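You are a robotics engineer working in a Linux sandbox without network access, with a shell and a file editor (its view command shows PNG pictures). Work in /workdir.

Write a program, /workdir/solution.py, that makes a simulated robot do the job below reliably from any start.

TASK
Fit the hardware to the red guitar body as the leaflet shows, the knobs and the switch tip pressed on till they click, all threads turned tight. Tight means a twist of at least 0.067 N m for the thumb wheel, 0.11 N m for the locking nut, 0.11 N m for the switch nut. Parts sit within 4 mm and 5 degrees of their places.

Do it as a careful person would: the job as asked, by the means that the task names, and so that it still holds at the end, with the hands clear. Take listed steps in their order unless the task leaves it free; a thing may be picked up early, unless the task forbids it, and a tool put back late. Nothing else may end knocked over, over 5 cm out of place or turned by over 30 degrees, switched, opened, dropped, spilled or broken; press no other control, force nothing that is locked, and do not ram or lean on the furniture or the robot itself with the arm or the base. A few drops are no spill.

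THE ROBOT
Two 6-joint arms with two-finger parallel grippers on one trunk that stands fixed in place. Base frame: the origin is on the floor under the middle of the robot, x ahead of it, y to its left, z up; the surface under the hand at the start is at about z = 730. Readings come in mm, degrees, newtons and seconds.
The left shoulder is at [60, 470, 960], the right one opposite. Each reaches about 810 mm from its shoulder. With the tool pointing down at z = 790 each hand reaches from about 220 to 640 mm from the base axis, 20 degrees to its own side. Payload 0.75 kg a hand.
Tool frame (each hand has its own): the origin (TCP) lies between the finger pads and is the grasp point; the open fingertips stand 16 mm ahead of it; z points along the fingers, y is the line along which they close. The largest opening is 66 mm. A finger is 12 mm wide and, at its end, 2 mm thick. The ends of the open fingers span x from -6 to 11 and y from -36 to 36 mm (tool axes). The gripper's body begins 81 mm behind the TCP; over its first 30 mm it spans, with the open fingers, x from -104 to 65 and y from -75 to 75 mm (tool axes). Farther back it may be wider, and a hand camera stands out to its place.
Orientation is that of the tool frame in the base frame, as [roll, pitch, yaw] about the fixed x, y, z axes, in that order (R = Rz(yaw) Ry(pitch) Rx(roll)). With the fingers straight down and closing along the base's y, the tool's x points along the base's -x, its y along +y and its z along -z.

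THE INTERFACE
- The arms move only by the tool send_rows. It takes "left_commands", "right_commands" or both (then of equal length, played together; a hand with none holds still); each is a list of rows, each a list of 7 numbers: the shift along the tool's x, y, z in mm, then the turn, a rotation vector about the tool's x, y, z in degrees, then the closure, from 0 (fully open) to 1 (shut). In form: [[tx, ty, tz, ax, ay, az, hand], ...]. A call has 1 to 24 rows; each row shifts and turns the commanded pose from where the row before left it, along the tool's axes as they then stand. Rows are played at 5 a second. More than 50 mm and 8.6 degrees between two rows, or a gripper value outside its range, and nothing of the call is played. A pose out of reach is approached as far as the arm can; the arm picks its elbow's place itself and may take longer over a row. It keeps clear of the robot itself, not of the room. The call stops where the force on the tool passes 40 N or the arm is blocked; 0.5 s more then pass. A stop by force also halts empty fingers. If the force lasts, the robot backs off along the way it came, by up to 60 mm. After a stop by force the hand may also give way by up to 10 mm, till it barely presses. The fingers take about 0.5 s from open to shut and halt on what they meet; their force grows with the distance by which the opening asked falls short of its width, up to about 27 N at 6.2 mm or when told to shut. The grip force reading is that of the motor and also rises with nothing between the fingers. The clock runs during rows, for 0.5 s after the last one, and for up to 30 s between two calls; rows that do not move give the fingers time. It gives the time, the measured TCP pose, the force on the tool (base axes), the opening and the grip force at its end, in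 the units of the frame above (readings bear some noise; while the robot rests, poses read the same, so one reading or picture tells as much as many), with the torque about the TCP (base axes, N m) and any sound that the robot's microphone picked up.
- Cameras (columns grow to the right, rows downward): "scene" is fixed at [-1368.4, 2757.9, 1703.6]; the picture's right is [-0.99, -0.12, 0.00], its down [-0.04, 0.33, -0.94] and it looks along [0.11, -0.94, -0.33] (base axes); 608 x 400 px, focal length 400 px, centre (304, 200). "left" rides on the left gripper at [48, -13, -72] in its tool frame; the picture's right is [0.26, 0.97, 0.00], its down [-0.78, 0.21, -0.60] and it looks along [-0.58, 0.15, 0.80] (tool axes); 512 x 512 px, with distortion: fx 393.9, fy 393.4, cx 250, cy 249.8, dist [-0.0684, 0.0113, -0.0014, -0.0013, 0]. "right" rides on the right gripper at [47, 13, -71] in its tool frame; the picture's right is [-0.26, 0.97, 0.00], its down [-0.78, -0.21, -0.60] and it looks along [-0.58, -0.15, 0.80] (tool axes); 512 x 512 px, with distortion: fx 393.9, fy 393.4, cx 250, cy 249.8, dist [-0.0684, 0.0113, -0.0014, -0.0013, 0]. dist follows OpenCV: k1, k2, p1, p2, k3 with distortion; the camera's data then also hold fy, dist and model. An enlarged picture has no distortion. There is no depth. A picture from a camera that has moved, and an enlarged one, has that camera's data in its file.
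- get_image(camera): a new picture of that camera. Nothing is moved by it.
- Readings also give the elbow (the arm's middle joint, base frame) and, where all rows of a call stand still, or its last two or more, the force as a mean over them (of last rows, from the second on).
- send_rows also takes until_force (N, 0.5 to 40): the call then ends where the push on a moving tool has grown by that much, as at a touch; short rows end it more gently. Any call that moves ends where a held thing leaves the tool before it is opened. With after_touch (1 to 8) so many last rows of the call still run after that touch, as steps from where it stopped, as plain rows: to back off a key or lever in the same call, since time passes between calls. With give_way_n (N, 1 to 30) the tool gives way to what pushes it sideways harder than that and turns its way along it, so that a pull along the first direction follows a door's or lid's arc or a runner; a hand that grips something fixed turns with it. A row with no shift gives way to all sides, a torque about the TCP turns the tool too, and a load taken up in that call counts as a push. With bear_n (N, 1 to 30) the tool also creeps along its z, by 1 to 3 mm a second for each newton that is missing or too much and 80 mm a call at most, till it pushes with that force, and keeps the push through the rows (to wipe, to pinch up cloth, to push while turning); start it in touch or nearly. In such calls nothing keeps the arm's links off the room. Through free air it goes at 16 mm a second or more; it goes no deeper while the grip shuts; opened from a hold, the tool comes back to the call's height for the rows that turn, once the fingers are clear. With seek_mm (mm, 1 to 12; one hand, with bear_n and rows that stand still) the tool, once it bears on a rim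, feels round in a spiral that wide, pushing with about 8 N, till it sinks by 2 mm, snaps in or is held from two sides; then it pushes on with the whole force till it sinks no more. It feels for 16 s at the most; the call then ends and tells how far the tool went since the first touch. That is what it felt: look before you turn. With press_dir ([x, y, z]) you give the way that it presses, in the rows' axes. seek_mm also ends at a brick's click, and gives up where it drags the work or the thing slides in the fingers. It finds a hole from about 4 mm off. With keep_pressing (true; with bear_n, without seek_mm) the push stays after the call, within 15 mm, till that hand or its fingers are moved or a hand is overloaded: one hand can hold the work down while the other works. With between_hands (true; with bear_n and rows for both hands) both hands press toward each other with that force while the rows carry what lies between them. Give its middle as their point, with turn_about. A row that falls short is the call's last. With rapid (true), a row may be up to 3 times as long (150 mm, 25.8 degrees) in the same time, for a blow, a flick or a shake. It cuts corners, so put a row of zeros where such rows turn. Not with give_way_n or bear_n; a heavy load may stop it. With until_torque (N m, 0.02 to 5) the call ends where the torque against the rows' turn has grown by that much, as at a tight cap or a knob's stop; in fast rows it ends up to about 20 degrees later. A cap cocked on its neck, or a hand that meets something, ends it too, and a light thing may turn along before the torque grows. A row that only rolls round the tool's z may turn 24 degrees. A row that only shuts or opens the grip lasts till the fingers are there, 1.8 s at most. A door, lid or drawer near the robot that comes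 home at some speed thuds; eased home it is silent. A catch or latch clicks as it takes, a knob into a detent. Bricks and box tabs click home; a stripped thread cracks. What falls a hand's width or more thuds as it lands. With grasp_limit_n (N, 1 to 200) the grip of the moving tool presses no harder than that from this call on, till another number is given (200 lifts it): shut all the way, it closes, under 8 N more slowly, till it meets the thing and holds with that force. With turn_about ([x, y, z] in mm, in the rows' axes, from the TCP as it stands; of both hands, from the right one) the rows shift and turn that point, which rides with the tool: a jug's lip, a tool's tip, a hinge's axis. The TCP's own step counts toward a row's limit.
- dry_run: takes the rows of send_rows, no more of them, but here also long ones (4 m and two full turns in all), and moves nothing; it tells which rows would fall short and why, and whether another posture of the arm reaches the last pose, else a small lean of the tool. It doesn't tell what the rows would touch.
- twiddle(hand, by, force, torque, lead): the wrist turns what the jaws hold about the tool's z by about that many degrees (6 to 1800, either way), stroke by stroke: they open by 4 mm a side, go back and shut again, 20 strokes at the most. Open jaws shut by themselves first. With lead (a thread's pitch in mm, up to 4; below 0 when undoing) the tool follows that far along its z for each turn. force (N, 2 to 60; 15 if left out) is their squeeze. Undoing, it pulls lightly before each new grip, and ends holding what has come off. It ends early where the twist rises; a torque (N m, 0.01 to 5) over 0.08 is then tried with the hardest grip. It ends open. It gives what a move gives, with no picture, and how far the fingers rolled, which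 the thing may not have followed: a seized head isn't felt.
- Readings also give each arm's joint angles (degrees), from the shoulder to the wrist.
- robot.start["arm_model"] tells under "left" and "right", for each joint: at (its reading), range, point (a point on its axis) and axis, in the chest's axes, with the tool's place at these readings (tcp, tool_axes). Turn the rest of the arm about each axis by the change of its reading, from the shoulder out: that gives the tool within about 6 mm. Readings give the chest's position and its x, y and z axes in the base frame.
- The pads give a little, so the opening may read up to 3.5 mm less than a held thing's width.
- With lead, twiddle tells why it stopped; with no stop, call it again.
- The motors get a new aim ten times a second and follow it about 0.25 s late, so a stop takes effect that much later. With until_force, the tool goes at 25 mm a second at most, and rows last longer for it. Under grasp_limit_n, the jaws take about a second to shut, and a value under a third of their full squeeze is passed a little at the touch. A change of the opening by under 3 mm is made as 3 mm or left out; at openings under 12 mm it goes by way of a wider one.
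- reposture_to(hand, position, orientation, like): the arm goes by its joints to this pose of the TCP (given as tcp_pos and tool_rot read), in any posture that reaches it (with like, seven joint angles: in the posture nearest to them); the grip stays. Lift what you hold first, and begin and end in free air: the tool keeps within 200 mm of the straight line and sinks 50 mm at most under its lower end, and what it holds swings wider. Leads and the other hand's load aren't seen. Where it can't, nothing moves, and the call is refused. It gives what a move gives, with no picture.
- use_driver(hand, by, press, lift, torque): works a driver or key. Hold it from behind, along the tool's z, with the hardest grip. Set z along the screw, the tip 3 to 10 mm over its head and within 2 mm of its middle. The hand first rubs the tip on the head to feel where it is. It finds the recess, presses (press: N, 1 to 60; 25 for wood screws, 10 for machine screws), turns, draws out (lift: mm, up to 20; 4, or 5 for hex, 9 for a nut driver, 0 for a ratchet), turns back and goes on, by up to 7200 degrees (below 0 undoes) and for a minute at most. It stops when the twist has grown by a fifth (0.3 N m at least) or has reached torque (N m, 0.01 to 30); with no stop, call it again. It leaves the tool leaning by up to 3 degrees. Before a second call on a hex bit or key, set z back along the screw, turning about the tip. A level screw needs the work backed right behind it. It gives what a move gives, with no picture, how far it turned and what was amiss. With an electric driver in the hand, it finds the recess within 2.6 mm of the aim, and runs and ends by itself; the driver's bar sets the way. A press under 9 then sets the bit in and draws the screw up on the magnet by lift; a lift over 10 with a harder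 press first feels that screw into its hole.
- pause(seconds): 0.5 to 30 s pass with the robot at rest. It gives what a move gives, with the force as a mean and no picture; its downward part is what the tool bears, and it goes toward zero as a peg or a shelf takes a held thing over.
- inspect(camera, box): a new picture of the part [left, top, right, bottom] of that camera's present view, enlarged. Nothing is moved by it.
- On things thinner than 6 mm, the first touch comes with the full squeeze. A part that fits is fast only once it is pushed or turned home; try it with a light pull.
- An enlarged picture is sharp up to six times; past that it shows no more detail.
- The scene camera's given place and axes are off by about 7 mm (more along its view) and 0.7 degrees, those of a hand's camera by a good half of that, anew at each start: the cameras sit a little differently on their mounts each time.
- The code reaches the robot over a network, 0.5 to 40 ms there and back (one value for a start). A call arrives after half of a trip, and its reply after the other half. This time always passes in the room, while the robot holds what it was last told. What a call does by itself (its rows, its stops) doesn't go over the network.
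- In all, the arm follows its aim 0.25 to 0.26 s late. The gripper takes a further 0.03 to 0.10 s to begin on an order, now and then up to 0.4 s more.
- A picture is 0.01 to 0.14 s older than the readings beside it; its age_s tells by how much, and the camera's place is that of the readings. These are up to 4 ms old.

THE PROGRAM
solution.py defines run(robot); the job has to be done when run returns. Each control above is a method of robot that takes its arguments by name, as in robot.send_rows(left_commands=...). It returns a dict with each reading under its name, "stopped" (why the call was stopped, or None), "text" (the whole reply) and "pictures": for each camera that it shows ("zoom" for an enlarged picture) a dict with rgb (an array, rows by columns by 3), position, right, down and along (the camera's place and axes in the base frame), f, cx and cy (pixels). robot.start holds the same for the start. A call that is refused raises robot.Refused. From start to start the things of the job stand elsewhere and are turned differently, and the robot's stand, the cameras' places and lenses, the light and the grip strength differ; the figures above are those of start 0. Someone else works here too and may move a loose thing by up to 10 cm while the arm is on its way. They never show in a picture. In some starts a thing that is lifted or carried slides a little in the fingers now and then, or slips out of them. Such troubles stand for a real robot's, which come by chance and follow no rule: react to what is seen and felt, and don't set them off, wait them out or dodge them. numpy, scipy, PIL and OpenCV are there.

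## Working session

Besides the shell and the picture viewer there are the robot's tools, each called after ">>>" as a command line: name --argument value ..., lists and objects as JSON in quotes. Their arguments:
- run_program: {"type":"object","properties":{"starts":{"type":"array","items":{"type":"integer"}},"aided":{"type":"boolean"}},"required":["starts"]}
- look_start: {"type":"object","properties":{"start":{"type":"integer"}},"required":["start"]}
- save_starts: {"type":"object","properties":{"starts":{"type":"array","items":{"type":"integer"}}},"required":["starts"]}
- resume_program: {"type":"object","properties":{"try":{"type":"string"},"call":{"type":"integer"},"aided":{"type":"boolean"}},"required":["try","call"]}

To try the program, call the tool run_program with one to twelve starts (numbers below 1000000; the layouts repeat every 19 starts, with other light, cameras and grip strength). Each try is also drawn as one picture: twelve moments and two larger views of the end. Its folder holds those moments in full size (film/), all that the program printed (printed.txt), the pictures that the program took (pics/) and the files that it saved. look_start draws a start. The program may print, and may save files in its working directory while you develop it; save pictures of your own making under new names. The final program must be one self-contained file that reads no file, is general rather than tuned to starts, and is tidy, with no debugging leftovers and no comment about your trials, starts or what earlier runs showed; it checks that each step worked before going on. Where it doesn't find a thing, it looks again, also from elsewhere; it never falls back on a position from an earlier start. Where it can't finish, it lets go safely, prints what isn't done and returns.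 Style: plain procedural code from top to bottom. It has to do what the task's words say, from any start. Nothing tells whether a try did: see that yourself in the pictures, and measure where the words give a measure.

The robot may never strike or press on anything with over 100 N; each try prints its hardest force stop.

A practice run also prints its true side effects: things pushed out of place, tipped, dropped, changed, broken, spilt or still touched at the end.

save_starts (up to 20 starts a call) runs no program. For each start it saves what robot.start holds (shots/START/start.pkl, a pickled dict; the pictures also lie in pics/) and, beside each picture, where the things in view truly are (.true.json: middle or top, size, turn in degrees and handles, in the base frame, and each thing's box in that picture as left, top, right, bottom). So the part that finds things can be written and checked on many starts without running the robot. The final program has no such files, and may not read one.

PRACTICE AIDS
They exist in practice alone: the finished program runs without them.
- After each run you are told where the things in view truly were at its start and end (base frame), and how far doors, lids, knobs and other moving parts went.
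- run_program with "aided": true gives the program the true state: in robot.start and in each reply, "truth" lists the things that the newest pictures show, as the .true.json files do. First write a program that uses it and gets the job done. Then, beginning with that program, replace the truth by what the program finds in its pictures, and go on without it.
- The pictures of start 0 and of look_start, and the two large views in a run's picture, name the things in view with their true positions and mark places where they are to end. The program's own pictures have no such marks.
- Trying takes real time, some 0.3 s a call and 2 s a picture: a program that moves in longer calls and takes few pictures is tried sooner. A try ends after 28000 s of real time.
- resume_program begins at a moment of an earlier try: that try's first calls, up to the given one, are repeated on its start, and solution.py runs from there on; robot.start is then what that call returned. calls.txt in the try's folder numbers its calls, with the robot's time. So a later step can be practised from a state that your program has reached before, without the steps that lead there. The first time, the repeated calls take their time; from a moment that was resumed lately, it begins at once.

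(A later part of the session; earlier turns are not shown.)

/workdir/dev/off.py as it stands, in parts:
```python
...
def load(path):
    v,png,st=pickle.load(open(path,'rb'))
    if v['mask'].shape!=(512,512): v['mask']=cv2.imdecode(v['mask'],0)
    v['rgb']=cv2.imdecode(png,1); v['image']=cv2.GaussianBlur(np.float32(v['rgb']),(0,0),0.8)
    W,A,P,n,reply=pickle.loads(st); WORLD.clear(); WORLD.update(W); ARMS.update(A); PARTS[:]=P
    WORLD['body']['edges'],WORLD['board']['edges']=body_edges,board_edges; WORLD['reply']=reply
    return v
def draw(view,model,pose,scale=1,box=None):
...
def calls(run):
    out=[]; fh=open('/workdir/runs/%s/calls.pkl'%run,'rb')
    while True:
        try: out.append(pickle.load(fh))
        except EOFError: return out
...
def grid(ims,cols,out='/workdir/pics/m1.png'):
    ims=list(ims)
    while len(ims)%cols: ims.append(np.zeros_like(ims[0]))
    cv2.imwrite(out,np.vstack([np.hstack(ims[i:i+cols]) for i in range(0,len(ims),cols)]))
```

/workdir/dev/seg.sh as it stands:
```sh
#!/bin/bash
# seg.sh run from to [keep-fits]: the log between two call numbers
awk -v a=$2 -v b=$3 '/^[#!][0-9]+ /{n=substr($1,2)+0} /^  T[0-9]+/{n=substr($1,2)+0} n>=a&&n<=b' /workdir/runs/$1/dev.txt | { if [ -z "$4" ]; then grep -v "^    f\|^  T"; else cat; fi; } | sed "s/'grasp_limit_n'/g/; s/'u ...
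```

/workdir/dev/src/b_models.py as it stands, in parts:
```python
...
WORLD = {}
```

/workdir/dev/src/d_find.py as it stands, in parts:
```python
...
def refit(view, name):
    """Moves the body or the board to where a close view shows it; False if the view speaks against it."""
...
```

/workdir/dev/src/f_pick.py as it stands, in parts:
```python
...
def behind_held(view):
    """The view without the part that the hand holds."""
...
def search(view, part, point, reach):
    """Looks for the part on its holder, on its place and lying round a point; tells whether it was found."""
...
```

```bash
cd /workdir/dev; cat off.py o13.py; diff src_1/g_fit.py src/g_fit.py | head -120
```

```text
# offline helpers: load the sources and a saved view
import glob,pickle,cv2,numpy as np
src="".join(open(f).read() for f in sorted(glob.glob('/workdir/dev/src/[a-y]_*.py')))
dlog=print; exec(src)
np.set_printoptions(precision=2,suppress=True,linewidth=200)
def load(path):
    v,png,st=pickle.load(open(path,'rb'))
    if v['mask'].shape!=(512,512): v['mask']=cv2.imdecode(v['mask'],0)
    v['rgb']=cv2.imdecode(png,1); v['image']=cv2.GaussianBlur(np.float32(v['rgb']),(0,0),0.8)
    W,A,P,n,reply=pickle.loads(st); WORLD.clear(); WORLD.update(W); ARMS.update(A); PARTS[:]=P
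    WORLD['body']['edges'],WORLD['board']['edges']=body_edges,board_edges; WORLD['reply']=reply
    return v
def draw(view,model,pose,scale=1,box=None):
    C=inv(pose)@view['camera']; E=model(C[:3,3]); E=E[in_sight(view,C,E[:,:3])]
    im=np.ascontiguousarray(view['rgb'][:,:,::-1]); x0=y0=0
    if box is not None: x0,y0,x1,y1=box; im=im[y0:y1,x0:x1]
    im=cv2.resize(im,None,fx=scale,fy=scale,interpolation=cv2.INTER_CUBIC)
    if len(E):
        u,n=edge_normals(view,C,E); d,ok=nearest_edges(view,E,u,n,2); ok&=np.abs(d)<1.2
        for q,k in zip((u-[x0,y0]+.5)*scale-.5,ok): cv2.circle(im,(int(q[0]*16),int(q[1]*16)),16,(0,220,0) if k else (255,0,255),-1,cv2.LINE_AA,4)
    return im
def calls(run):
    out=[]; fh=open('/workdir/runs/%s/calls.pkl'%run,'rb')
    while True:
        try: out.append(pickle.load(fh))
        except EOFError: return out
def plot(x,y,title='',c=None,lines=False,size=(400,300)):
    im=np.full((size[1],size[0],3),255,np.uint8); x,y=np.asarray(x,float),np.asarray(y,float)
    lo=np.array([x.min(),y.min()]); sp=np.array([np.ptp(x),np.ptp(y)])+1e-9
    f=lambda a,b:(int(35+(a-lo[0])/sp[0]*(size[0]-45)),int(size[1]-20-(b-lo[1])/sp[1]*(size[1]-40)))
    for k in (0,1):
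        st=10**np.floor(np.log10(sp[k]/3)); st*=1 if sp[k]/st<8 else 2 if sp[k]/st<16 else 5
        for t in np.arange(np.ceil(lo[k]/st),(lo[k]+sp[k])/st)*st:
            p=f(t,lo[1]) if k==0 else f(lo[0],t); q=f(t,lo[1]+sp[1]) if k==0 else f(lo[0]+sp[0],t)
            cv2.line(im,p,q,(220,)*3); cv2.putText(im,'%g'%round(t,4),(p[0]-8,p[1]+14) if k==0 else (1,p[1]+4),0,.35,(0,0,0))
    c=np.arange(len(x)) if c is None else np.asarray(c,float); col=cv2.applyColorMap(np.uint8(255*(c-c.min())/(np.ptp(c)+1e-9))[:,None],cv2.COLORMAP_JET)[:,0]
    for i in range(len(x)):
        cv2.circle(im,f(x[i],y[i]),2,tuple(map(int,col[i])),-1)
        if lines and i: cv2.line(im,f(x[i-1],y[i-1]),f(x[i],y[i]),(150,)*3)
    cv2.putText(im,title,(40,13),0,.45,(0,0,0)); return im
def grid(ims,cols,out='/workdir/pics/m1.png'):
    ims=list(ims)
    while len(ims)%cols: ims.append(np.zeros_like(ims[0]))
    cv2.imwrite(out,np.vstack([np.hstack(ims[i:i+cols]) for i in range(0,len(ims),cols)]))
from off import *
import sys
def views(run, ns):
    ims=[]
    for n in ns:
        v=load('../runs/%s/v%04d.pkl'%(run,n)); im=np.ascontiguousarray(v['rgb'][:,:,::-1]); cv2.putText(im,'%s %d'%(run,n),(4,14),0,.5,(255,0,255),1); ims.append(im)
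    return ims
if __name__=='__main__':
    ims=[]
    for a in sys.argv[1:]:
        run,ns=a.split(':'); ims+=views(run,[int(n) for n in ns.split(',')])
    grid(ims,min(3,len(ims)))
87,91c87,88
<     """Tells whether the held part is on its seat; a long one may have caught at one end and tipped."""
<     kind = KINDS[part["kind"]]
<     if is_round(part):
<         return held_height(hand, part) < (kind["entry"] + kind["rest"]) / 2
<     view = look(hand)
---
>     """Tells whether the held part is on its seat; it may have slid off beside it, or caught at one end and tipped."""
>     kind, view = KINDS[part["kind"]], look(hand)
93,94c90,94
<     miss = difference(place_of(part, kind["rest"]), view["tool"] @ part["in_tool"])
<     return miss[5] < 3 and abs(miss[1]) < 3.5
---
>     seat_pose, pose = place_of(part, kind["rest"]), view["tool"] @ part["in_tool"]
>     x, y, z = (inv(seat_pose) @ pose)[:3, 3]
>     if is_round(part):
>         return z < (kind["entry"] - kind["rest"]) / 2 and np.hypot(x, y) < 3.5
>     return z < 3 and abs(difference(seat_pose, pose)[1]) < 3.5
171c171,174
<     """Pushes down harder and harder, until a click, that force or that depth."""
---
>     """Pushes harder and harder, until a click, that force or that depth.
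> 
>     Each joint is given just its share of a push straight down: a push from the side would jam the part.
>     """
173,175c176,182
<     for _ in range(30):
<         if (WORLD["clicks"] or WORLD["reply"][hand + "_wrist_force"][2] > force
<                 or start - tool_pose(hand)[2, 3] > depth or not play({hand: [raised(ARMS[hand]["aim"], -2)]})):
---
>     for push in np.minimum(np.arange(11, force + 10, 3), force):
>         if WORLD["clicks"] or start - tool_pose(hand)[2, 3] > depth:
>             return
>         reply, aim = WORLD["reply"], ARMS[hand]["aim"]
>         excess = np.r_[reply[hand + "_moment"], np.degrees(np.subtract(reply[hand + "_wrist_force"], [0, 0, push])) / 1000]
>         turn = chain(hand, read_joints(hand))[1].T @ excess / STIFFNESS
>         if not play({hand: [chain(hand, joints_for(hand, aim) + np.clip(turn, -0.5, 0.5))[0]]}):
```

```bash
cd /workdir/dev; cat > sg.sh <<'EOF'
#!/bin/bash
# sg.sh run from to [fits per view]: compact log with truth and the first fits
W=140 ./seg.sh $1 $2 $3 1 | awk -v k=${4:-2} '/^ f/{c++; if(c>k) next} !/^ f/{c=0} {print}' | sed 's/the commanded pose is now.*//; s/ calls [0-9-]* t=.*//' | cut -c1-${W:-105}
EOF
chmod +x sg.sh; ./sg.sh 053_start20 489 548 3
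```

```text
#489 780s r [493.0 -517.9 806.1] F[-0.2 0.2 2.4] o38.9/0.1 
 T490 [510.0 -461.0 746.0] y-77.0 t0 |
 f0490 board 124 0.52 [ 0.18 -0.04 -0.15 0.18 0.5 -0.76] [ 524.24 -423.74 738.31] 15.4
#491 782s r [492.6 -518.2 849.0] F[0.9 0.2 -4.6] o38.9/0.0 
= pick right locking nut -> False
#492 786s r [397.1 -451.7 910.3] F[0.9 -0.1 3.5] o66.0/0.0 
 T493 [510.0 -461.0 746.0] y-77.0 t0 |
 f0493 board 803 0.90 [ 0.15 0.06 -0.08 -2.17 0.06 0.27] [ 524.5 -424.13 739.27] 15.4
 f0493 board 956 0.33 [ 3.88 1.27 -0.66 -2.47 1.79 0.38] [ 551.78 -523.87 739.38] 17.9
 f0493 board 1013 0.33 [ 5.9 1.51 -0.4 -4.76 0.28 3.62] [ 534.71 -470.62 742.62] 18.2
= find_again right board -> True
 [ 524.58 -424.31 739.08] 15.4 [ 0.07 -0.02] 6
#494 790s r [409.2 -514.3 940.0] F[1.8 -0.2 3.0] o66.0/0.0 
 T495 [510.0 -461.0 746.0] y-77.0 t0 |
 f0495 locking_nut 0 0.00 [-0. -0. 0. 0. 0. 0.] [309.86 -16.87 796.46] 15.9
 f0495 locking_nut 36 0.08 [-0. 0.01 -0. 2.42 -0.1 0.11] [ 491.42 -520.69 739.2 ] 15.4
 f0495 locking_nut 36 0.58 [-0.02 0.01 0. 3.19 1.05 0. ] [ 459.25 -416.69 739. ] -0.0
#496 794s r [430.6 -498.1 942.3] F[1.5 -0.6 4.0] o66.0/0.0 
 T497 [510.0 -461.0 746.0] y-77.0 t0 |
 f0497 locking_nut 0 0.00 [-0. -0. 0. 0. 0. 0.] [309.86 -16.87 796.46] 15.9
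 f0497 locking_nut 36 0.11 [ 0. -0.01 0. -3.46 -0.57 -0.12] [ 485.87 -522.71 738.98] 15.4
 f0497 locking_nut 36 1.00 [-0. -0.01 -0. 0.38 -0.17 0.04] [ 511.24 -459.4 739.04] 0.0
= find_part locking nut -> True
#498 797s r [512.8 -456.3 811.7] F[1.5 0.2 3.2] o38.9/0.0 
 T499 [510.0 -461.0 746.0] y-77.0 t0 |
 f0499 locking_nut 36 1.00 [ 0. 0. 0. -0. -0.16 -0. ] [ 511.29 -459.54 739.04] 21.3
 f0499 locking_nut 36 1.00 [ 0. 0. 0. -0. -0.16 -0. ] [ 511.29 -459.54 739.04] 21.3
 f0499 locking_nut 36 0.47 [-0. 0. -0. -1.45 1.42 -0. ] [ 510.43 -466.78 739.04] 21.3
#500 799s r [512.2 -458.7 768.9] F[2.4 0.3 3.0] o38.9/0.1 
 settle 3.0 True 1 [-0.14 0.27 -0.29 -0.79 1.44 -1.06] [ 513. -459. 768.] 453
 T501 [510.0 -461.0 746.0] y-77.0 t0 |
 f0501 locking_nut 36 0.97 [ 0. 0.01 0. -0.09 -0.15 -0. ] [ 511.27 -459.72 739.04] 21.3
 f0501 locking_nut 36 0.97 [-0. 0. 0. 0.11 -0.18 -0.37] [ 511.46 -459.68 738.67] 21.3
#502 802s r [511.4 -458.9 760.2] F[0.4 0.4 2.7] o38.9/0.0 
#503 804s r [512.8 -460.4 761.2] F[2.3 0.0 3.4] o38.9/0.1 
 settle 0.9 True 2 [-0.01 -0.03 -0.18 -0.81 -0.23 -0.39] [ 512. -459. 761.] 453
 T504 [510.0 -461.0 746.0] y-77.0 t0 |
 f0504 locking_nut 36 1.00 [ 0. 0.01 0. 0.18 0.22 -0. ] [ 511.36 -459.44 739.04] 21.3
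 f0504 locking_nut 36 0.97 [-0. 0. 0. 0.62 0.13 -0.78] [ 511.8 -459.37 738.27] 21.3
#505 804s r [511.7 -460.5 761.2] F[-2.9 0.8 1.8] o38.9/0.0 
#506 805s {g: 200} r [511.7 -460.4 761.1] F[-0.5 -0.4 4.1] o16.0/32.8 
#507 808s r [510.5 -460.7 795.4] F[-0.5 0.2 -4.9] o16.0/33.2 
 T508 [509.0 -461.0 780.0] y-76.0 t0 |
 f0508 locking_nut 22 0.95 [-0. 0.21 0. -0.17 -0.11 -0.01] [ 509.9 -459.81 773.23] 21.5
 in tool [ 1.01 -0.11 21.9 ] [ -0.05 0.22 -57.3 ]
= pick right locking nut -> True
#509 813s r [314.5 -24.1 888.4] F[1.2 1.7 3.0] o16.0/33.3 
 T510 [314.0 -24.0 874.0] y-37.0 t3 |
 f0510 locking_nut 22 0.91 [-0.03 0.1 0. 0.01 0.01 -0.01] [314.18 -23.42 866.09] 60.7
 in tool [ 1. -0.09 21.91] [ -0.15 0.24 -57.3 ]
 f0510 body 226 0.59 [ 0.04 0.41 0.76 -2.83 -3.63 -0.25] [360.54 -54.24 777.04] 16.6
#511 815s r [308.6 -22.7 849.2] F[-0.4 2.1 2.3] o16.0/33.1 
 T512 [308.0 -23.0 835.0] y-37.0 t1 |
 f0512 locking_nut 22 0.95 [ 0.02 -0.03 0. -0.05 -0.09 0. ] [307.64 -22.26 826.96] 61.1
 in tool [ 1.05 -0.18 21.91] [ -0.11 0.23 -57.3 ]
 f0512 body 175 0.61 [ 0.01 0.39 0.1 0.19 -0.18 -0.75] [360.79 -54.36 776.55] 16.7
#513 817s r [309.1 -23.6 829.1] F[0.3 0.6 2.8] o16.0/32.8 
#514 820s r [310.7 -22.4 824.8] F[1.2 2.4 2.8] o16.0/33.4 
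#515 822s r [307.5 -22.5 824.8] F[0.7 1.0 3.0] o16.0/33.0 
#516 824s r [309.1 -22.5 825.4] F[0.0 1.7 3.2] o16.0/33.1 
 settle 0.6 True 3 [ 0.12 0.19 0.07 -0.06 -0.22 -0.52] [308. -21. 825.] 516
 over [ 0.18 -0.2 27.52] [ 0.05 0.22 57.3 ]
#517 825s r [309.0 -22.7 822.7] F[1.3 2.1 2.9] o16.0/33.5 
#518 826s r [309.3 -22.7 821.9] F[-1.8 -2.6 6.4] o16.0/33.2 
#519 827s r [309.6 -22.2 821.8] F[-1.8 -0.1 10.0] o16.0/33.0 
 down [ 0.76 0.02 23.92] [-0.1 0.09 57.3 ]
 T520 [308.0 -22.0 808.0] y-37.0 t1 |
 f0520 locking_nut 22 0.82 [-0.03 0.01 -0. -0.07 0.29 -0. ] [308.4 -21.67 799.6 ] 61.0
 in tool [ 1.12 0.11 21.91] [ -0.12 0.26 -57.3 ]
#521 829s r [308.2 -23.6 844.3] F[0.2 0.1 -3.7] o16.0/33.0 
#522 831s r [309.7 -20.5 852.2] F[0.4 2.3 2.7] o16.0/32.4 
 T523 [309.0 -21.0 838.0] y-37.0 t0 |
 f0523 locking_nut 22 0.91 [ 0. 0.21 0. 0.08 -0.15 -0.01] [308.7 -19.71 829.95] 61.0
 in tool [ 1.04 -0.03 21.92] [ -0.33 0.26 -57.3 ]
 f0523 body 186 0.62 [-0. 0.54 -0.04 1.28 0.09 -0.83] [361.99 -53.9 776.5 ] 16.7
#524 833s r [310.4 -22.8 830.0] F[1.0 2.2 3.5] o16.0/32.4 
#525 836s r [312.6 -24.1 823.9] F[1.3 2.1 2.6] o16.0/32.9 
#526 838s r [308.5 -21.3 825.0] F[0.8 0.6 2.5] o16.0/33.4 
#527 840s r [310.7 -21.7 825.9] F[1.9 1.5 2.2] o16.0/32.8 
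 settle 0.6 True 3 [-0.03 -0.03 0.08 -0.52 -0.17 -0.97] [309. -21. 825.] 517
 over [ 0.49 0.25 27.97] [-0. -0.04 57.3 ]
#528 841s r [310.5 -21.5 824.1] F[1.0 1.5 2.5] o16.0/33.3 
#529 842s r [310.7 -21.6 821.7] F[1.8 1.8 4.9] o16.0/33.2 
#530 843s r [310.8 -21.5 821.6] F[0.6 0.7 8.2] o16.0/32.8 
#531 844s r [310.9 -20.9 821.6] F[-0.4 -0.7 7.7] o16.0/32.5 
#532 845s r [311.4 -20.1 821.0] F[-0.4 -1.5 9.0] o16.0/33.0 
 down [ 1.76 1.76 23.09] [-0.46 -0.43 57.3 ]
 T533 [310.0 -20.0 807.0] y-38.0 t6 |
 f0533 locking_nut 22 0.91 [ 0.02 0.22 0. -0.34 0.02 -0.01] [310.25 -19.57 798.79] 60.9
 in tool [ 1.38 -0.01 21.93] [ -0.55 0.24 -57.3 ]
#534 847s r [310.8 -21.2 844.2] F[0.0 0.8 -5.0] o16.0/33.1 
#535 849s r [309.1 -20.2 852.3] F[0.7 2.1 3.0] o16.0/32.9 
 T536 [308.0 -21.0 839.0] y-38.0 t7 |
 f0536 locking_nut 22 0.82 [ 0.03 0.23 0. -0.04 -0.03 -0.01] [307.94 -19.66 830.03] 61.2
 in tool [ 1.41 -0.04 21.95] [ -0.77 0.21 -57.29]
 f0536 body 193 0.62 [ 0.03 0.45 0.08 -1.1 0. -0.74] [360.94 -54.21 776.56] 16.8
#537 851s r [310.4 -22.4 829.4] F[0.6 2.3 2.8] o16.0/32.7 
#538 854s r [310.5 -22.2 825.8] F[0.2 1.8 2.8] o16.0/32.7 
#539 856s r [312.9 -22.4 825.4] F[0.9 1.5 1.5] o16.0/33.0 
#540 858s r [307.1 -20.5 825.1] F[0.8 1.5 2.7] o16.0/32.5 
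#541 860s r [309.1 -21.9 824.3] F[1.4 1.4 2.4] o16.0/33.3 
 settle 0.6 True 4 [-0.11 0.4 -0.02 0.62 0.31 0.68] [309. -20. 825.] 515
 over [-0.15 0.35 26.32] [ 0.36 0.21 57.3 ]
#542 861s r [309.3 -21.7 822.4] F[-0.4 2.6 1.8] o16.0/32.7 
#543 862s r [309.3 -21.7 821.2] F[-0.9 0.4 4.3] o16.0/32.9 
#544 863s r [309.5 -21.4 821.1] F[-1.1 -2.5 8.5] o16.0/33.3 
 down [ 0.41 0.78 23.13] [ 0.21 0.08 57.3 ]
 T545 [308.0 -22.0 808.0] y-38.0 t7 |
 f0545 locking_nut 22 0.91 [ 0.02 0.19 0. -0.01 -0.03 -0.01] [308.31 -21.04 798.87] 60.9
 in tool [ 1.42 -0.07 21.96] [ -0.97 0.19 -57.29]
#546 865s r [309.0 -23.6 843.9] F[0.5 -0.3 -4.2] o16.0/33.6 
#547 867s r [310.2 -20.5 854.0] F[0.9 1.4 1.3] o16.0/32.8 
 T548 [309.0 -21.0 840.0] y-38.0 t6 |
 f0548 locking_nut 22 0.82 [ 0.02 0.22 0. -0.07 0.07 -0.01] [309.1 -19.74 831.71] 61.0
 in tool [ 1.5 -0. 21.97] [ -1.19 0.17 -57.29]
 f0548 body 195 0.63 [-0. 0.37 0.03 -0.04 0.07 -0.81] [360.88 -54.15 776.49] 16.8
```

```bash
cd /workdir/dev; cat > o19.py <<'EOF'
from off import *
import sys
ims=[]
for a in sys.argv[1:]:
    run,ns=a.split(':')
    for n in ns.split(','):
        v=load('../runs/%s/v%04d.pkl'%(run,int(n))); v2=behind_held(v); refit(v,'body')
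        im=draw(v2,body_edges,WORLD['body']['pose']); cv2.putText(im,'%s %s'%(run,n),(4,14),0,.5,(255,0,255),1); ims.append(im)
grid(ims,min(3,len(ims)))
EOF
python3 o19.py 053_start20:510,512,520; ./sg.sh 053_start20 549 612 1 | grep -v "^#" | cut -c1-100 | head -60
```

```text
 settle 0.6 True 1 [ 0.03 0.06 -0.09 0.31 0.34 1.03] [308. -22. 825.] 512
 over [-1.1 -0.61 25.97] [ 0.02 0.06 57.3 ]
 down [-0.1 0.19 23.37] [-0.22 -0.27 57.3 ]
 T554 [308.0 -23.0 808.0] y-38.0 t6 |
 f0554 locking_nut 22 0.95 [ 0.02 0.17 0. -0.01 -0.04 -0.01] [307.89 -21.72 798.95] 61.2
 in tool [ 1.5 -0.04 21.98] [ -1.36 0.14 -57.28]
 T557 [309.0 -22.0 837.0] y-38.0 t6 |
 f0557 locking_nut 22 0.86 [ 0.03 0.21 0. -0.03 0.02 -0.01] [309.11 -20.77 828.5 ] 61.2
 in tool [ 1.53 -0.02 21.99] [ -1.57 0.12 -57.28]
 f0557 body 191 0.59 [ 0.02 0.42 -0.04 0.02 0.03 -0.65] [360.88 -54.12 776.65] 16.7
 settle 0.6 True 4 [ 0.08 -0.27 0.02 0.15 -0.58 0.17] [307. -20. 825.] 511
 over [-0.22 0.18 26.83] [-0.25 -0.13 57.3 ]
 down [ 0.33 0.81 23.24] [-0.26 -0.27 57.3 ]
 T566 [308.0 -22.0 808.0] y-38.0 t6 |
 f0566 locking_nut 22 0.82 [ 0.02 0.23 0. -0.04 0.02 -0.01] [308.11 -20.93 799.04] 61.0
 in tool [ 1.57 -0. 22. ] [ -1.8 0.1 -57.27]
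 T569 [308.0 -22.0 837.0] y-38.0 t6 |
 f0569 locking_nut 22 0.95 [ 0.02 0.24 0. -0.01 0.02 -0.01] [307.97 -21.22 828.48] 61.0
 in tool [ 1.58 0.01 22.01] [ -2.04 0.08 -57.26]
 f0569 body 187 0.65 [-0.04 0.39 0.05 0.34 -0.02 -0.4 ] [361.21 -54.04 776.91] 16.8
 settle 0.6 True 3 [-0.11 -0.14 -0.09 0.25 -0.19 0.56] [309. -21. 825.] 510
 over [ 0.61 -0.87 26.42] [-0.02 -0.17 57.3 ]
 down [ 1.23 -0.49 22.92] [-0.1 -0.23 57.3 ]
 T578 [310.0 -22.0 808.0] y-38.0 t6 |
 f0578 locking_nut 22 0.86 [ 0.01 0.2 0. -0.05 0.02 -0.01] [309.62 -21.87 798.92] 61.1
 in tool [ 1.63 0.04 22.02] [ -2.24 0.07 -57.26]
 T581 [309.0 -22.0 838.0] y-38.0 t6 |
 f0581 locking_nut 22 0.91 [ 0.01 0.2 0. -0.02 -0.01 -0.01] [308.82 -20.89 829.46] 61.0
 in tool [ 1.65 0.03 22.02] [ -2.45 0.05 -57.25]
 f0581 body 194 0.61 [ 0.02 0.41 0.01 -0.43 -0.01 -0.62] [360.8 -54.17 776.68] 16.8
 settle 0.6 True 1 [ 0.04 0.11 0.04 -0.13 -0.06 -0.47] [309. -20. 825.] 510
 over [ 1.39 1.25 27.47] [ 0.05 0.1 57.3 ]
 down [ 2.14 1.97 22.88] [-0.18 -0.09 57.3 ]
 T588 [309.0 -20.0 807.0] y-38.0 t6 |
 f0588 locking_nut 22 0.86 [ 0.01 0.23 0. 0.02 -0.06 -0.01] [309.49 -19.39 798.71] 61.0
 in tool [ 1.63 -0.03 22.03] [ -2.67 0.04 -57.24]
 T591 [307.0 -22.0 838.0] y-38.0 t7 |
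 f0591 locking_nut 22 0.86 [ 0.01 0.25 0. -0.09 0.02 -0.01] [307.06 -20.87 828.95] 60.9
 in tool [ 1.72 -0.02 22.04] [ -2.92 0.03 -57.23]
 f0591 body 194 0.57 [ 0.03 0.4 -0.04 0.14 -0.06 -0.69] [360.96 -54.18 776.61] 16.8
 settle 0.6 True 1 [ 0.06 -0. -0.16 -0.2 0.07 0.99] [307. -23. 825.] 504
 over [-1.14 -1.05 26.03] [-0.05 0.04 57.3 ]
 down [ 0.08 -0.28 23.14] [-0.37 -0.36 57.3 ]
 T598 [308.0 -23.0 808.0] y-38.0 t6 |
 f0598 locking_nut 24 0.50 [-0.01 0.03 -0. 1.26 -0.26 0. ] [309.12 -21.14 798.93] 61.2
 in tool [-1.3 -0.7 26.63] [ -3.91 -0.01 -57.17]
= seat right locking nut -> True
 settle 1.1 False 2 [ 0.35 0.45 -0.06 1.5 -1.19 -4.44] [307. -22. 817.] 514
= run_down right locking nut -> False
= fasten right locking nut -> False
```

View /workdir/pics/m1.png

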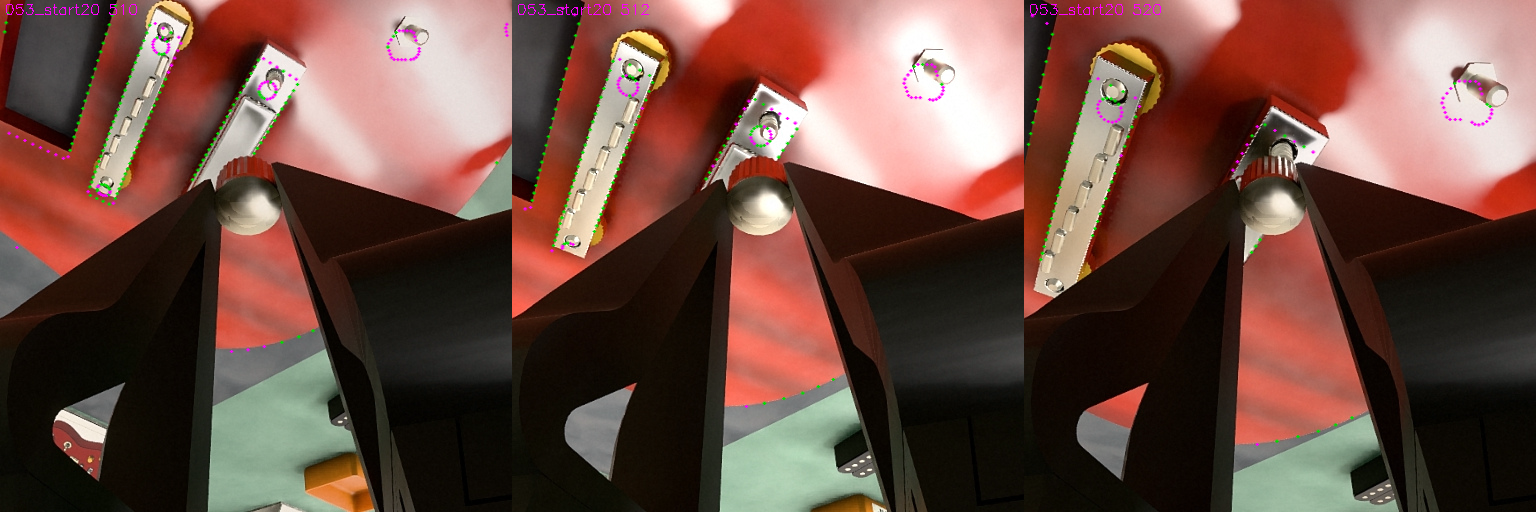

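```bash
cd /workdir/dev; ./sg.sh 053_start20 483 488 3;  ./sg.sh 053_start14 279 302 2; ./sg.sh 053_start18 952 968 2
```

```text
#483 768s r [384.1 1.4 813.0] F[0.3 0.2 0.2] o16.0/33.1 
= pull_tight right locking nut -> True
#484 769s r [384.1 1.4 813.0] F[-3.5 -3.6 -0.1] o16.0/33.6 
#485 770s {g: 200} r [384.2 1.6 812.1] F[5.8 9.6 -0.9] o29.1/0.0 
#486 772s r [382.9 0.5 852.9] F[-0.1 1.0 -4.7] o29.1/0.1 
= fasten right locking nut -> True
#487 775s r [366.5 -17.6 886.1] F[-1.7 -1.7 1.1] o66.0/0.1 
 T488 [381.0 0.0 800.0] y-37.0 t1 |
 f0488 body 176 0.85 [ 0.1 0.13 0.03 -1.1 -0.18 -0.31] [355.94 -55.27 776.91] 16.7
 f0488 locking_nut 36 0.97 [-0.17 0.14 -0. -0.42 0.34 -0.52] [381.2 0.82 791.75] 16.7
 f0488 locking_nut 36 0.97 [-0. 0. 0. -0.61 0.28 -0. ] [381.04 0.71 792.27] 16.7
= in_place right locking nut -> True
= install locking nut -> True
== checkpoint i5 488
#279 481s r [293.4 -335.6 934.6] F[0.6 -0.2 3.7] o65.9/0.0 
#280 484s l [508.1 347.2 899.5] F[0.8 -1.1 3.2] o65.9/0.0 
 T281 [642.0 250.0 736.0] y-88.0 t0 |
 f0281 bridge 0 0.00 [0. 0. 0. 0. 0. 0.] [359.6 -50.42 788.09] 11.0
 f0281 bridge 81 1.00 [ 0.01 0.48 1.55 0.03 -0.3 -0.16] [644.53 238.2 729.84] 1.6
= find_part bridge -> True
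#282 488s l [639.8 252.9 799.1] F[1.2 -0.8 2.7] o34.9/0.1 
 T283 [642.0 250.0 736.0] y-88.0 t0 |
 f0283 bridge 67 1.00 [-0.01 0. 0.06 -0.56 -1.24 -0. ] [644. 236.95 729.84] 1.6
 f0283 bridge 67 1.00 [-0.01 0. 0.06 0.41 -0.24 -0. ] [643.97 236.94 729.84] 1.6
#284 490s l [641.1 252.8 757.2] F[-1.4 0.5 2.0] o34.9/0.1 
 settle 3.0 True 1 [-0.04 0.08 -0.01 -0.19 -1.21 -0.13] [643. 237. 757.] 569
 T285 [642.0 250.0 736.0] y-88.0 t0 |
 f0285 bridge 100 0.59 [-0.01 0.04 0.05 0.81 0.35 -0. ] [644.8 237.32 729.84] 1.7
 f0285 bridge 100 0.95 [-0.68 -0.5 -0.14 2.03 0.66 -2.2 ] [646.01 237.67 727.64] 1.5
#286 492s l [643.4 253.4 748.4] F[2.2 -1.7 2.9] o34.9/0.0 
#287 495s l [642.6 254.8 747.1] F[-3.2 1.4 3.1] o34.9/0.1 
 settle 0.9 True 2 [-0.09 -0.02 0.15 0.56 0.05 0.59] [645. 238. 748.] 570
 T288 [642.0 250.0 736.0] y-88.0 t0 |
 f0288 bridge 100 0.89 [-0. -0.09 0.11 0.09 -0.11 0. ] [646.1 237.56 727.64] 1.6
 f0288 bridge 100 0.93 [-0.52 -0.44 0.09 0.17 -0.21 0.09] [646.19 237.46 727.74] 1.6
#289 495s l [642.5 255.0 747.3] F[-10.8 5.2 2.2] o34.9/0.1 
#290 496s {g: 200} l [642.6 254.7 747.4] F[1.1 -0.8 1.6] o11.8/32.9 
!291 499s l [642.6 254.7 782.6] F[-2.5 1.9 0.8] o0.0/26.4 row 8 (left hand): the held thing left the tool
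 T292 [640.0 263.0 736.0] y93.0 t90 |
 in tool [ 4.82 0. 18.98] [-18.68 0.13 -54.17]
= pick left bridge -> False
#293 503s l [510.3 302.3 892.3] F[0.6 -0.5 3.5] o65.9/0.1 
 T294 [640.0 263.0 736.0] y93.0 t90 |
 f0294 bridge 0 0.00 [0. 0. 0. 0. 0. 0.] [359.6 -50.42 788.09] 11.0
 f0294 bridge 100 0.53 [-0.02 -1.17 -1.33 0.12 0.4 0.5 ] [647.91 284.61 730.5 ] 10.7
#295 506s l [534.1 274.9 893.7] F[1.8 -0.3 2.7] o65.9/0.1 
 T296 [640.0 263.0 736.0] y93.0 t90 |
 f0296 bridge 0 0.00 [0. 0. 0. 0. 0. 0.] [359.6 -50.42 788.09] 11.0
 f0296 bridge 100 0.52 [ 0.01 1.94 -1.53 0.83 0.95 -0.25] [651.85 288.83 729.75] 6.5
#297 511s l [546.9 309.5 896.7] F[0.5 0.5 3.0] o65.9/0.1 
 T298 [640.0 263.0 736.0] y93.0 t90 |
 f0298 bridge 0 0.00 [0. 0. 0. 0. 0. 0.] [359.6 -50.42 788.09] 11.0
 f0298 bridge 100 0.40 [-0.03 1.3 1.24 0.01 0.2 -0.33] [650.58 285.31 729.67] 9.2
#299 515s l [573.0 240.0 878.3] F[0.3 0.2 2.7] o65.9/0.1 
 T300 [640.0 263.0 736.0] y93.0 t90 |
 f0300 bridge 0 0.00 [0. 0. 0. 0. 0. 0.] [359.6 -50.42 788.09] 11.0
 f0300 bridge 100 0.41 [ 0.01 -1.02 0.89 -0.09 0.17 0.57] [641.45 287.2 730.57] 8.9
#301 519s l [472.6 343.8 922.8] F[0.7 0.1 3.4] o65.9/0.1 
 T302 [640.0 263.0 736.0] y93.0 t90 |
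 f0302 bridge 0 0.00 [0. 0. 0. 0. 0. 0.] [359.6 -50.42 788.09] 11.0
 f0302 bridge 100 0.66 [-0.03 -0.43 0.58 -1.69 2.16 -0.06] [646.23 250.24 729.94] 8.6
= find_part bridge -> False
= install bridge -> False
#952 1458s r [291.0 -181.5 796.9] F[-0.9 -0.9 -0.2] o18.4/28.3 
#953 1459s {g: 200} r [290.6 -181.2 797.0] F[-0.3 -0.2 -0.7] o32.4/0.1 
#954 1462s r [288.9 -180.9 839.5] F[1.0 0.7 -5.7] o32.4/0.1 
= fasten right switch nut -> True
#955 1464s r [270.5 -196.9 870.9] F[0.5 1.6 3.6] o65.9/0.0 
 T956 [288.0 -177.0 783.0] y-75.0 t1 |
 f0956 body 510 0.87 [-0.33 0.09 -0.1 -1.21 -0.67 0.95] [355.69 -54.28 779.44] 8.6
 f0956 switch_nut 50 0.80 [ 0.27 0.22 0. 0.53 0.01 -0.09] [ 291.76 -176.23 780.54] 8.6
= in_place right switch nut -> True
= install switch nut -> True
== checkpoint i12 956
#957 1467s r [358.3 -313.8 808.7] F[0.8 1.2 3.2] o47.9/0.0 
 T958 [354.0 -315.0 747.0] y-100.0 t0 |
 f0958 board 314 0.92 [-0.03 -0.09 -0.02 -0.66 -0.05 -0.08] [ 464.75 -415.73 738.27] -9.2
 f0958 knob 126 0.94 [-0. 0.01 0. 0.07 -0.03 0. ] [ 359.79 -313.63 738.74] 27.5
!959 1469s r [361.8 -313.0 785.0] F[-2.9 -0.8 4.3] o48.2/0.0 row 7 the force on the tool passed its limit
 settle 3.0 False 1 [ -0.27 -1.12 -2.23 -5.71 2.22 -18.06] [ 362. -312. 765.] 341
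#960 1472s r [359.6 -312.5 826.9] F[-0.5 -0.7 -5.7] o47.9/0.0 
= pick right volume knob -> False
#961 1475s r [326.1 -431.7 908.2] F[0.7 0.4 3.0] o65.9/0.1 
 T962 [354.0 -315.0 747.0] y-100.0 t0 | [335.0 -426.0 747.0] y-100.0 t0 |
 f0962 board 660 0.92 [ 0.08 0.3 0.06 0.22 -0.67 -0.75] [ 464.86 -416.44 738.25] -9.1
 f0962 board 618 0.62 [-0.38 0.27 -0.13 0.16 0.4 -0.53] [ 455.78 -472.12 738.47] -9.3
= find_again right board -> True
 [ 464.87 -415.72 738.32] -9.3 [ 0.25 -0.14] 8
#963 1479s r [282.0 -349.1 942.7] F[1.1 0.8 2.5] o65.9/0.2 
 T964 [354.0 -315.0 747.0] y-100.0 t0 | [335.0 -426.0 747.0] y-100.0 t0 |
 f0964 knob 0 0.00 [-0. 0. 0. 0. 0. 0.] [267.54 -52.41 781.04] 8.0
 f0964 knob 126 0.86 [-0.01 -0.06 0. -0.06 -0.7 0.12] [ 359.82 -314.15 739.15] -9.3
= find_part volume knob -> True
#965 1483s r [358.4 -319.5 811.0] F[1.0 1.0 2.7] o47.9/0.1 
 T966 [354.0 -315.0 747.0] y-100.0 t0 | [335.0 -426.0 747.0] y-100.0 t0 |
 f0966 board 370 0.93 [-0. -0.13 0.17 -0.16 0.07 0.18] [ 464.73 -415.63 738.5 ] -9.1
 f0966 knob 126 0.96 [-0.01 -0.01 -0. 0.1 -0.02 0. ] [ 359.62 -313.75 738.93] -12.4
!967 1485s r [361.2 -315.4 795.4] F[-1.1 -0.6 2.3] o47.9/0.0 row 4 the force on the tool passed its limit
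 settle 3.0 False 1 [ 0.3 -0.06 -0.35 -2.88 4.53 -28.22] [ 363. -314. 766.] 340
#968 1487s r [359.3 -313.9 838.8] F[1.6 -0.3 -4.9] o47.9/0.0 
= pick right volume knob -> False
```

```bash
cd /workdir/dev; ls ../runs | cut -c1-3 | uniq -c | awk '{printf "%s:%s ",$2,$1}'; echo; cat > t25.py <<'EOF'
import sys,glob,re,numpy as np
# slips and slides
for d in sorted(sum([glob.glob('../runs/%s*'%a) for a in sys.argv[1:]],[])):
    try: L=open(d+'/dev.txt').read().split('\n')
    except: continue
    idx=None; hist=[]; n=0; out=[]
    for k,l in enumerate(L):
        if l.startswith('== checkpoint i'): idx=int(l.split()[2][1:]); hist=[]
        m=re.match(r'[#!](\d+) ',l)
        if m: n=int(m.group(1))
        m=re.match(r'  T(\d+)',l)
        if m: n=int(m.group(1))
        if l.startswith('= pick') or l.startswith('= put_down'): 
            if l.startswith('= put_down'): hist=[]
        m=re.match(r'\s+in tool \[(.*?)\] \[(.*?)\]',l)
        if m:
            p=np.array(m.group(1).split(),float); a=np.array(m.group(2).split(),float)
            if hist and (np.abs(p-hist[-1][0]).max()>2 or np.abs(a-hist[-1][1]).max()>5): out.append('i%s@%d slide %s %s'%(idx,n,(p-hist[-1][0]).round(1),(a-hist[-1][1])[:2].round()))
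            hist.append((p,a))
        if l.startswith('!') and 'left the tool' in l:
            nxt=[x for x in L[k:k+30] if x.startswith('  T') and '[' in x]
            out.append('i%s@%d SLIP %s last %s -> %s'%(idx,n,re.search(r'row \d+',l).group(0),hist[-1][0] if hist else None,nxt[0].strip()[:70] if nxt else ''))
            hist=[]
    if out: print(d[8:]); [print('    ',o) for o in out[:4]]
EOF
python3 t25.py 04 050 053 | cut -c1-170
```

```text
002:1 003:1 004:1 005:1 006:1 007:1 008:1 009:1 010:1 011:1 012:1 013:1 014:1 015:1 016:1 017:1 018:1 019:1 020:3 021:1 022:1 023:1 024:2 025:1 026:1 027:1 028:1 029:1 030:1 031:1 032:1 033:1 034:1 035:1 036:1 037:1 038:1 039:1 040:1 041:1 042:3 043:2 044:8 045:6 046:1 047:6 048:8 049:1 050:12 051:3 052:1 053:12 
044_start13
     i4@492 slide [ 2.4 -0.1  1.5] [ 0. -0.]
     i4@541 slide [-3.1 -0.7  4.6] [-1. -0.]
044_start9
     i3@305 SLIP row 7 last [ 7.02  0.12 18.94] -> T307 [333.0, 18.0, 789.0] y-88.0 t1 |
048_start13
     i6@715 slide [-3.7  0.2  0.2] [ 3. -1.]
048_start5
     i2@283 SLIP row 8 last None -> T284 [343.0, 74.0, 784.0] y-141.0 t1 |
     i13@1110 slide [-1.   0.   2.1] [ 1. -0.]
     i13@1120 slide [ 4.2 -0.4 -5.1] [ 0. -0.]
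     i13@1170 slide [-3.9 -0.   3. ] [-1.  0.]
048_start7
     i9@790 slide [-3.6  0.1  2.6] [-0.  0.]
     i9@813 slide [ 6.8 -0.  -0.8] [7. 0.]
048_start9
     i6@618 slide [ 0.3 -0.1  2.8] [-0. -0.]
     i7@670 slide [1.  0.  2.6] [-0. -0.]
050_start11
     i7@865 slide [-3.7 -0.   0.5] [10. -0.]
050_start12
     i16@1202 slide [ 2.5 -0.2 -1.2] [-7. -0.]
050_start14
     i16@1243 slide [-5.  -0.8  1. ] [3. 0.]
     i16@1334 slide [ 1.4  1.1 -3.6] [-1. -0.]
050_start15
     i16@1139 slide [ 2.8  0.1 -0.9] [-9. -0.]
     i16@1149 slide [ 2.6  0.1 -1.8] [-8.  0.]
     i16@1171 slide [ 4.4 -0.3 -2.7] [-22.   0.]
050_start17
     i3@401 slide [-2.3  0.   3.9] [ 1. -0.]
050_start18
     i6@874 slide [ 3.6  0.2 -1.1] [-10.  -1.]
     i7@1035 slide [ 2.6  0.4 -0.6] [-6. -1.]
050_start2
     i3@346 SLIP row 4 last [ 6.55 -0.07 17.7 ] -> T348 [709.0, 402.0, 737.0] y-104.0 t0 |
     i4@453 slide [-0.1  0.1  2.8] [-0.  0.]
     i7@741 slide [1.6 0.2 2.3] [-2. -0.]
050_start3
     i3@383 slide [0.7 0.3 2.4] [ 2. -0.]
053_start12
     i4@542 SLIP row 1 last [ 1.3  -0.11 21.01] -> 
     i4@658 slide [-2.8  0.1 -2. ] [9. 0.]
     i4@660 slide [ 2.7  0.4 -1.4] [1. 0.]
053_start14
     i2@291 SLIP row 8 last None -> T292 [640.0, 263.0, 736.0] y93.0 t90 |
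053_start18
     i6@691 slide [ 3.4 -0.1 -1. ] [-10.   0.]
053_start19
     i4@508 SLIP row 8 last [ 1.25 -0.16 22.17] -> T509 [375.0, -7.0, 802.0] y-63.0 t1 |
     i4@521 slide [2.2 0.1 1.1] [-10.  -0.]
     i4@522 SLIP row 2 last [ 6.85  0.08 22.06] -> T524 [375.0, -15.0, 802.0] y-62.0 t1 |
     i4@536 SLIP row 4 last [ 1.19  0.34 18.87] -> T538 [376.0, -22.0, 802.0] y-55.0 t1 |
053_start20
     i5@598 slide [-3.  -0.7  4.6] [-1. -0.]
     i5@639 slide [ 2.   0.3 -6.5] [4. 0.]
053_start23
     i9@862 slide [ 0.6  0.6 -2. ] [-2. -0.]
     i16@1219 slide [4.9 0.4 1.1] [-25.  -0.]
     i16@1222 slide [-4.6 -0.5  1.7] [6. 0.]
     i16@1230 slide [-0.5  0.   0.2] [12.  0.]
053_start24
     i6@675 SLIP row 4 last [ 6.21 -0.08 31.76] -> T677 [333.0, 64.0, 790.0] y-34.0 t1 |
053_start27
     i5@516 SLIP row 12 last [ 1.7  -0.1  26.24] -> T518 [414.0, -246.0, 774.0] y-79.0 t91 |
     i5@531 SLIP row 4 last [ 4.01  0.21 21.34] -> T533 [378.0, -4.0, 800.0] y-61.0 t1 |
     i5@542 SLIP row 8 last None -> T543 [375.0, -8.0, 800.0] y-61.0 t1 |
     i5@558 SLIP row 8 last [ 2.45  0.   21.27] -> T559 [375.0, -12.0, 800.0] y-61.0 t1 |
053_start32
     i16@1076 slide [1.6 0.3 0.3] [-7.  0.]
053_start35
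     i16@1127 slide [ 7.1  1.5 -4.3] [-19.  -0.]
     i16@1130 slide [-6.1 -1.1  2.2] [14.  0.]
```

```bash
cd /workdir/dev; python3 - <<'EOF'
from off import *
for run,ns in (('053_start18',(957,959,960,965,967,973,975)),('053_start24',(962,964,965,970,972))):
    C={c[0]:c for c in calls(run)}
    for n in ns:
        if n not in C: continue
        c=C[n]; r=c[3]; print(run,n,r['right_tcp_pos'],r['right_tool_rot'],r['right_joint angles'],r['right_elbow'],r['stopped'])
        if r['stopped']: print(np.array(c[2]['right_commands'])); print(r['text'][:300])
W,A,P,n,r=pickle.load(open('../runs/053_start18/ck_i12.pkl','rb')); print(A['right']['model']['range'])
EOF
python3 o13.py 053_start18:958,966,974 053_start24:963,967,971
```

```text
053_start18 957 [358.3, -313.8, 808.7] [176.9, -2.6, -163.1] [25.6, 16.6, 0.0, 121.3, 5.0, 44.4, 5.1] [189.0, -407.9, 1230.8] None
053_start18 959 [361.8, -313.0, 785.0] [177.0, -1.0, -161.0] [25.6, 20.0, 0.0, 122.3, 5.1, 38.5, 2.7] [202.9, -400.9, 1221.9] stopped in row 7 (right hand): the force on the tool passed its limit at 60 N (the readings are from after the stop); the commanded pose is now the measured one
[[-4.76  1.91 -2.43  0.   -0.68 -0.28  0.27]
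 [-5.21  1.51 17.52  0.42 -0.36 -0.05  0.27]
 [ 6.4  -7.18 10.45  0.16  0.64  0.25  0.27]
 [ 1.84 -0.78  7.16  0.06 -0.01  0.07  0.27]
 [ 1.22 -0.52  4.77  0.04 -0.01  0.04  0.27]
 [ 0.67 -0.29  2.62  0.02 -0.    0.02  0.27]
 [ 0.24 -0.1   0.95  0.01 -0.    0.01  0.27]
 [ 0.    0.   -0.   -0.   -0.    0.    0.27]]
time_s: 1469.3
left_tcp_pos: [286.9, 325.7, 924.8]
left_tool_rot: [-177.8, -1.0, -179.7]
left_wrist_force: [-0.3, -0.3, -1.0]
left_moment: [-0.01, 0.02, -0.02]
left_opening: 50.4
left_finger_force: 0.0
left_joint angles: [30.7, -10.6, 0.0, 128.7, 2.8, 61.7, 29.6]
left_elbow: [63.0, 467.9, 1266.0]
ri
053_start18 960 [359.6, -312.5, 826.9] [176.5, -1.3, -160.7] [25.6, 13.6, 0.0, 121.2, 5.0, 46.3, 2.8] [176.2, -414.8, 1238.0] None
053_start18 965 [358.4, -319.5, 811.0] [179.2, -3.7, 157.1] [24.8, 15.8, 0.0, 121.9, 4.7, 44.2, 44.3] [186.1, -412.0, 1232.0] None
053_start18 967 [361.2, -315.4, 795.4] [179.6, -3.4, 157.3] [25.6, 18.7, 0.0, 121.4, 4.2, 41.9, 45.1] [198.2, -404.2, 1224.9] stopped in row 4 (right hand): the force on the tool passed its limit at 40 N (the readings are from after the stop); the commanded pose is now the measured one
[[-3.17  4.01 -2.87 -0.41 -0.47 -0.29  0.27]
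 [-1.87  7.69 19.96  0.13 -0.22  0.15  0.27]
 [ 0.37 -9.6  10.5   0.52  0.4   0.28  0.27]
 [ 0.89 -1.77  7.22  0.04 -0.05  0.09  0.27]
 [ 0.59 -1.18  4.81  0.03 -0.03  0.06  0.27]
 [ 0.33 -0.65  2.65  0.01 -0.02  0.04  0.27]
 [ 0.12 -0.24  0.96  0.01 -0.01  0.01  0.27]
 [-0.    0.    0.    0.   -0.   -0.    0.27]]
time_s: 1484.8
left_tcp_pos: [286.9, 325.7, 924.8]
left_tool_rot: [-177.8, -1.0, -179.7]
left_wrist_force: [-0.5, -0.1, 0.5]
left_moment: [-0.05, 0.03, 0.0]
left_opening: 50.4
left_finger_force: 0.0
left_joint angles: [30.7, -10.6, 0.0, 128.7, 2.8, 61.7, 29.6]
left_elbow: [63.0, 467.9, 1266.0]
right
053_start18 973 [355.3, -314.8, 810.0] [176.7, 1.3, -103.0] [25.9, 15.8, 0.0, 122.2, 4.3, 43.9, -54.4] [184.9, -408.9, 1232.2] None
053_start18 975 [355.0, -315.5, 767.5] [177.0, 1.0, -103.0] [26.1, 22.4, 0.0, 123.2, 4.4, 36.1, -54.6] [212.0, -395.1, 1215.0] None
053_start24 962 [397.7, -305.2, 810.9] [-180.0, -0.4, -155.1] [26.0, 20.8, 0.0, 113.4, 0.0, 46.3, 1.1] [206.0, -399.1, 1218.9] None
053_start24 964 [400.8, -302.2, 793.9] [-179.9, 0.3, -152.1] [26.2, 23.3, 0.0, 113.5, -0.1, 43.0, -1.6] [215.0, -392.9, 1212.2] stopped in row 5 (right hand): the force on the tool passed its limit at 46 N (the readings are from after the stop); the commanded pose is now the measured one
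[[-4.93  1.52 -2.59  0.03 -0.69 -0.2   0.27]
 [-5.15  1.68 21.    0.37 -0.12 -0.19  0.27]
 [ 7.73 -5.54 10.83 -0.01  0.71  0.11  0.27]
 [ 2.18  0.12  7.16 -0.02 -0.   -0.    0.27]
 [ 1.45  0.08  4.77 -0.01 -0.   -0.    0.27]
 [ 0.8   0.04  2.62 -0.01 -0.    0.    0.27]
 [ 0.29  0.02  0.95 -0.   -0.    0.    0.27]
 [ 0.    0.    0.   -0.   -0.   -0.    0.27]]
time_s: 1491.3
left_tcp_pos: [287.5, 326.0, 928.2]
left_tool_rot: [-177.8, 0.1, -178.5]
left_wrist_force: [-0.2, 0.5, 0.8]
left_moment: [0.0, -0.02, -0.01]
left_opening: 50.4
left_finger_force: 0.1
left_joint angles: [31.0, -11.5, 0.0, 128.9, 2.1, 61.4, 31.5]
left_elbow: [58.9, 471.1, 1266.0]
right_
053_start24 965 [399.4, -303.4, 835.4] [-179.7, -0.2, -152.1] [26.3, 17.8, 0.0, 112.0, -0.3, 50.4, -1.4] [193.1, -404.0, 1227.0] None
053_start24 970 [397.9, -310.4, 808.9] [-179.4, 0.1, 144.8] [25.5, 20.7, 0.0, 114.0, -0.5, 45.9, 61.0] [205.9, -400.9, 1220.1] None
053_start24 972 [397.0, -310.9, 765.1] [-179.8, 0.1, 144.8] [25.4, 26.8, 0.0, 115.2, -0.3, 38.3, 60.7] [230.0, -389.0, 1201.0] None
[[-175.0, 175.0], [-104.0, 70.0], [0.0, 0.0], [2.0, 178.0], [-175.0, 175.0], [-105.0, 126.0], [-175.0, 175.0]]
```

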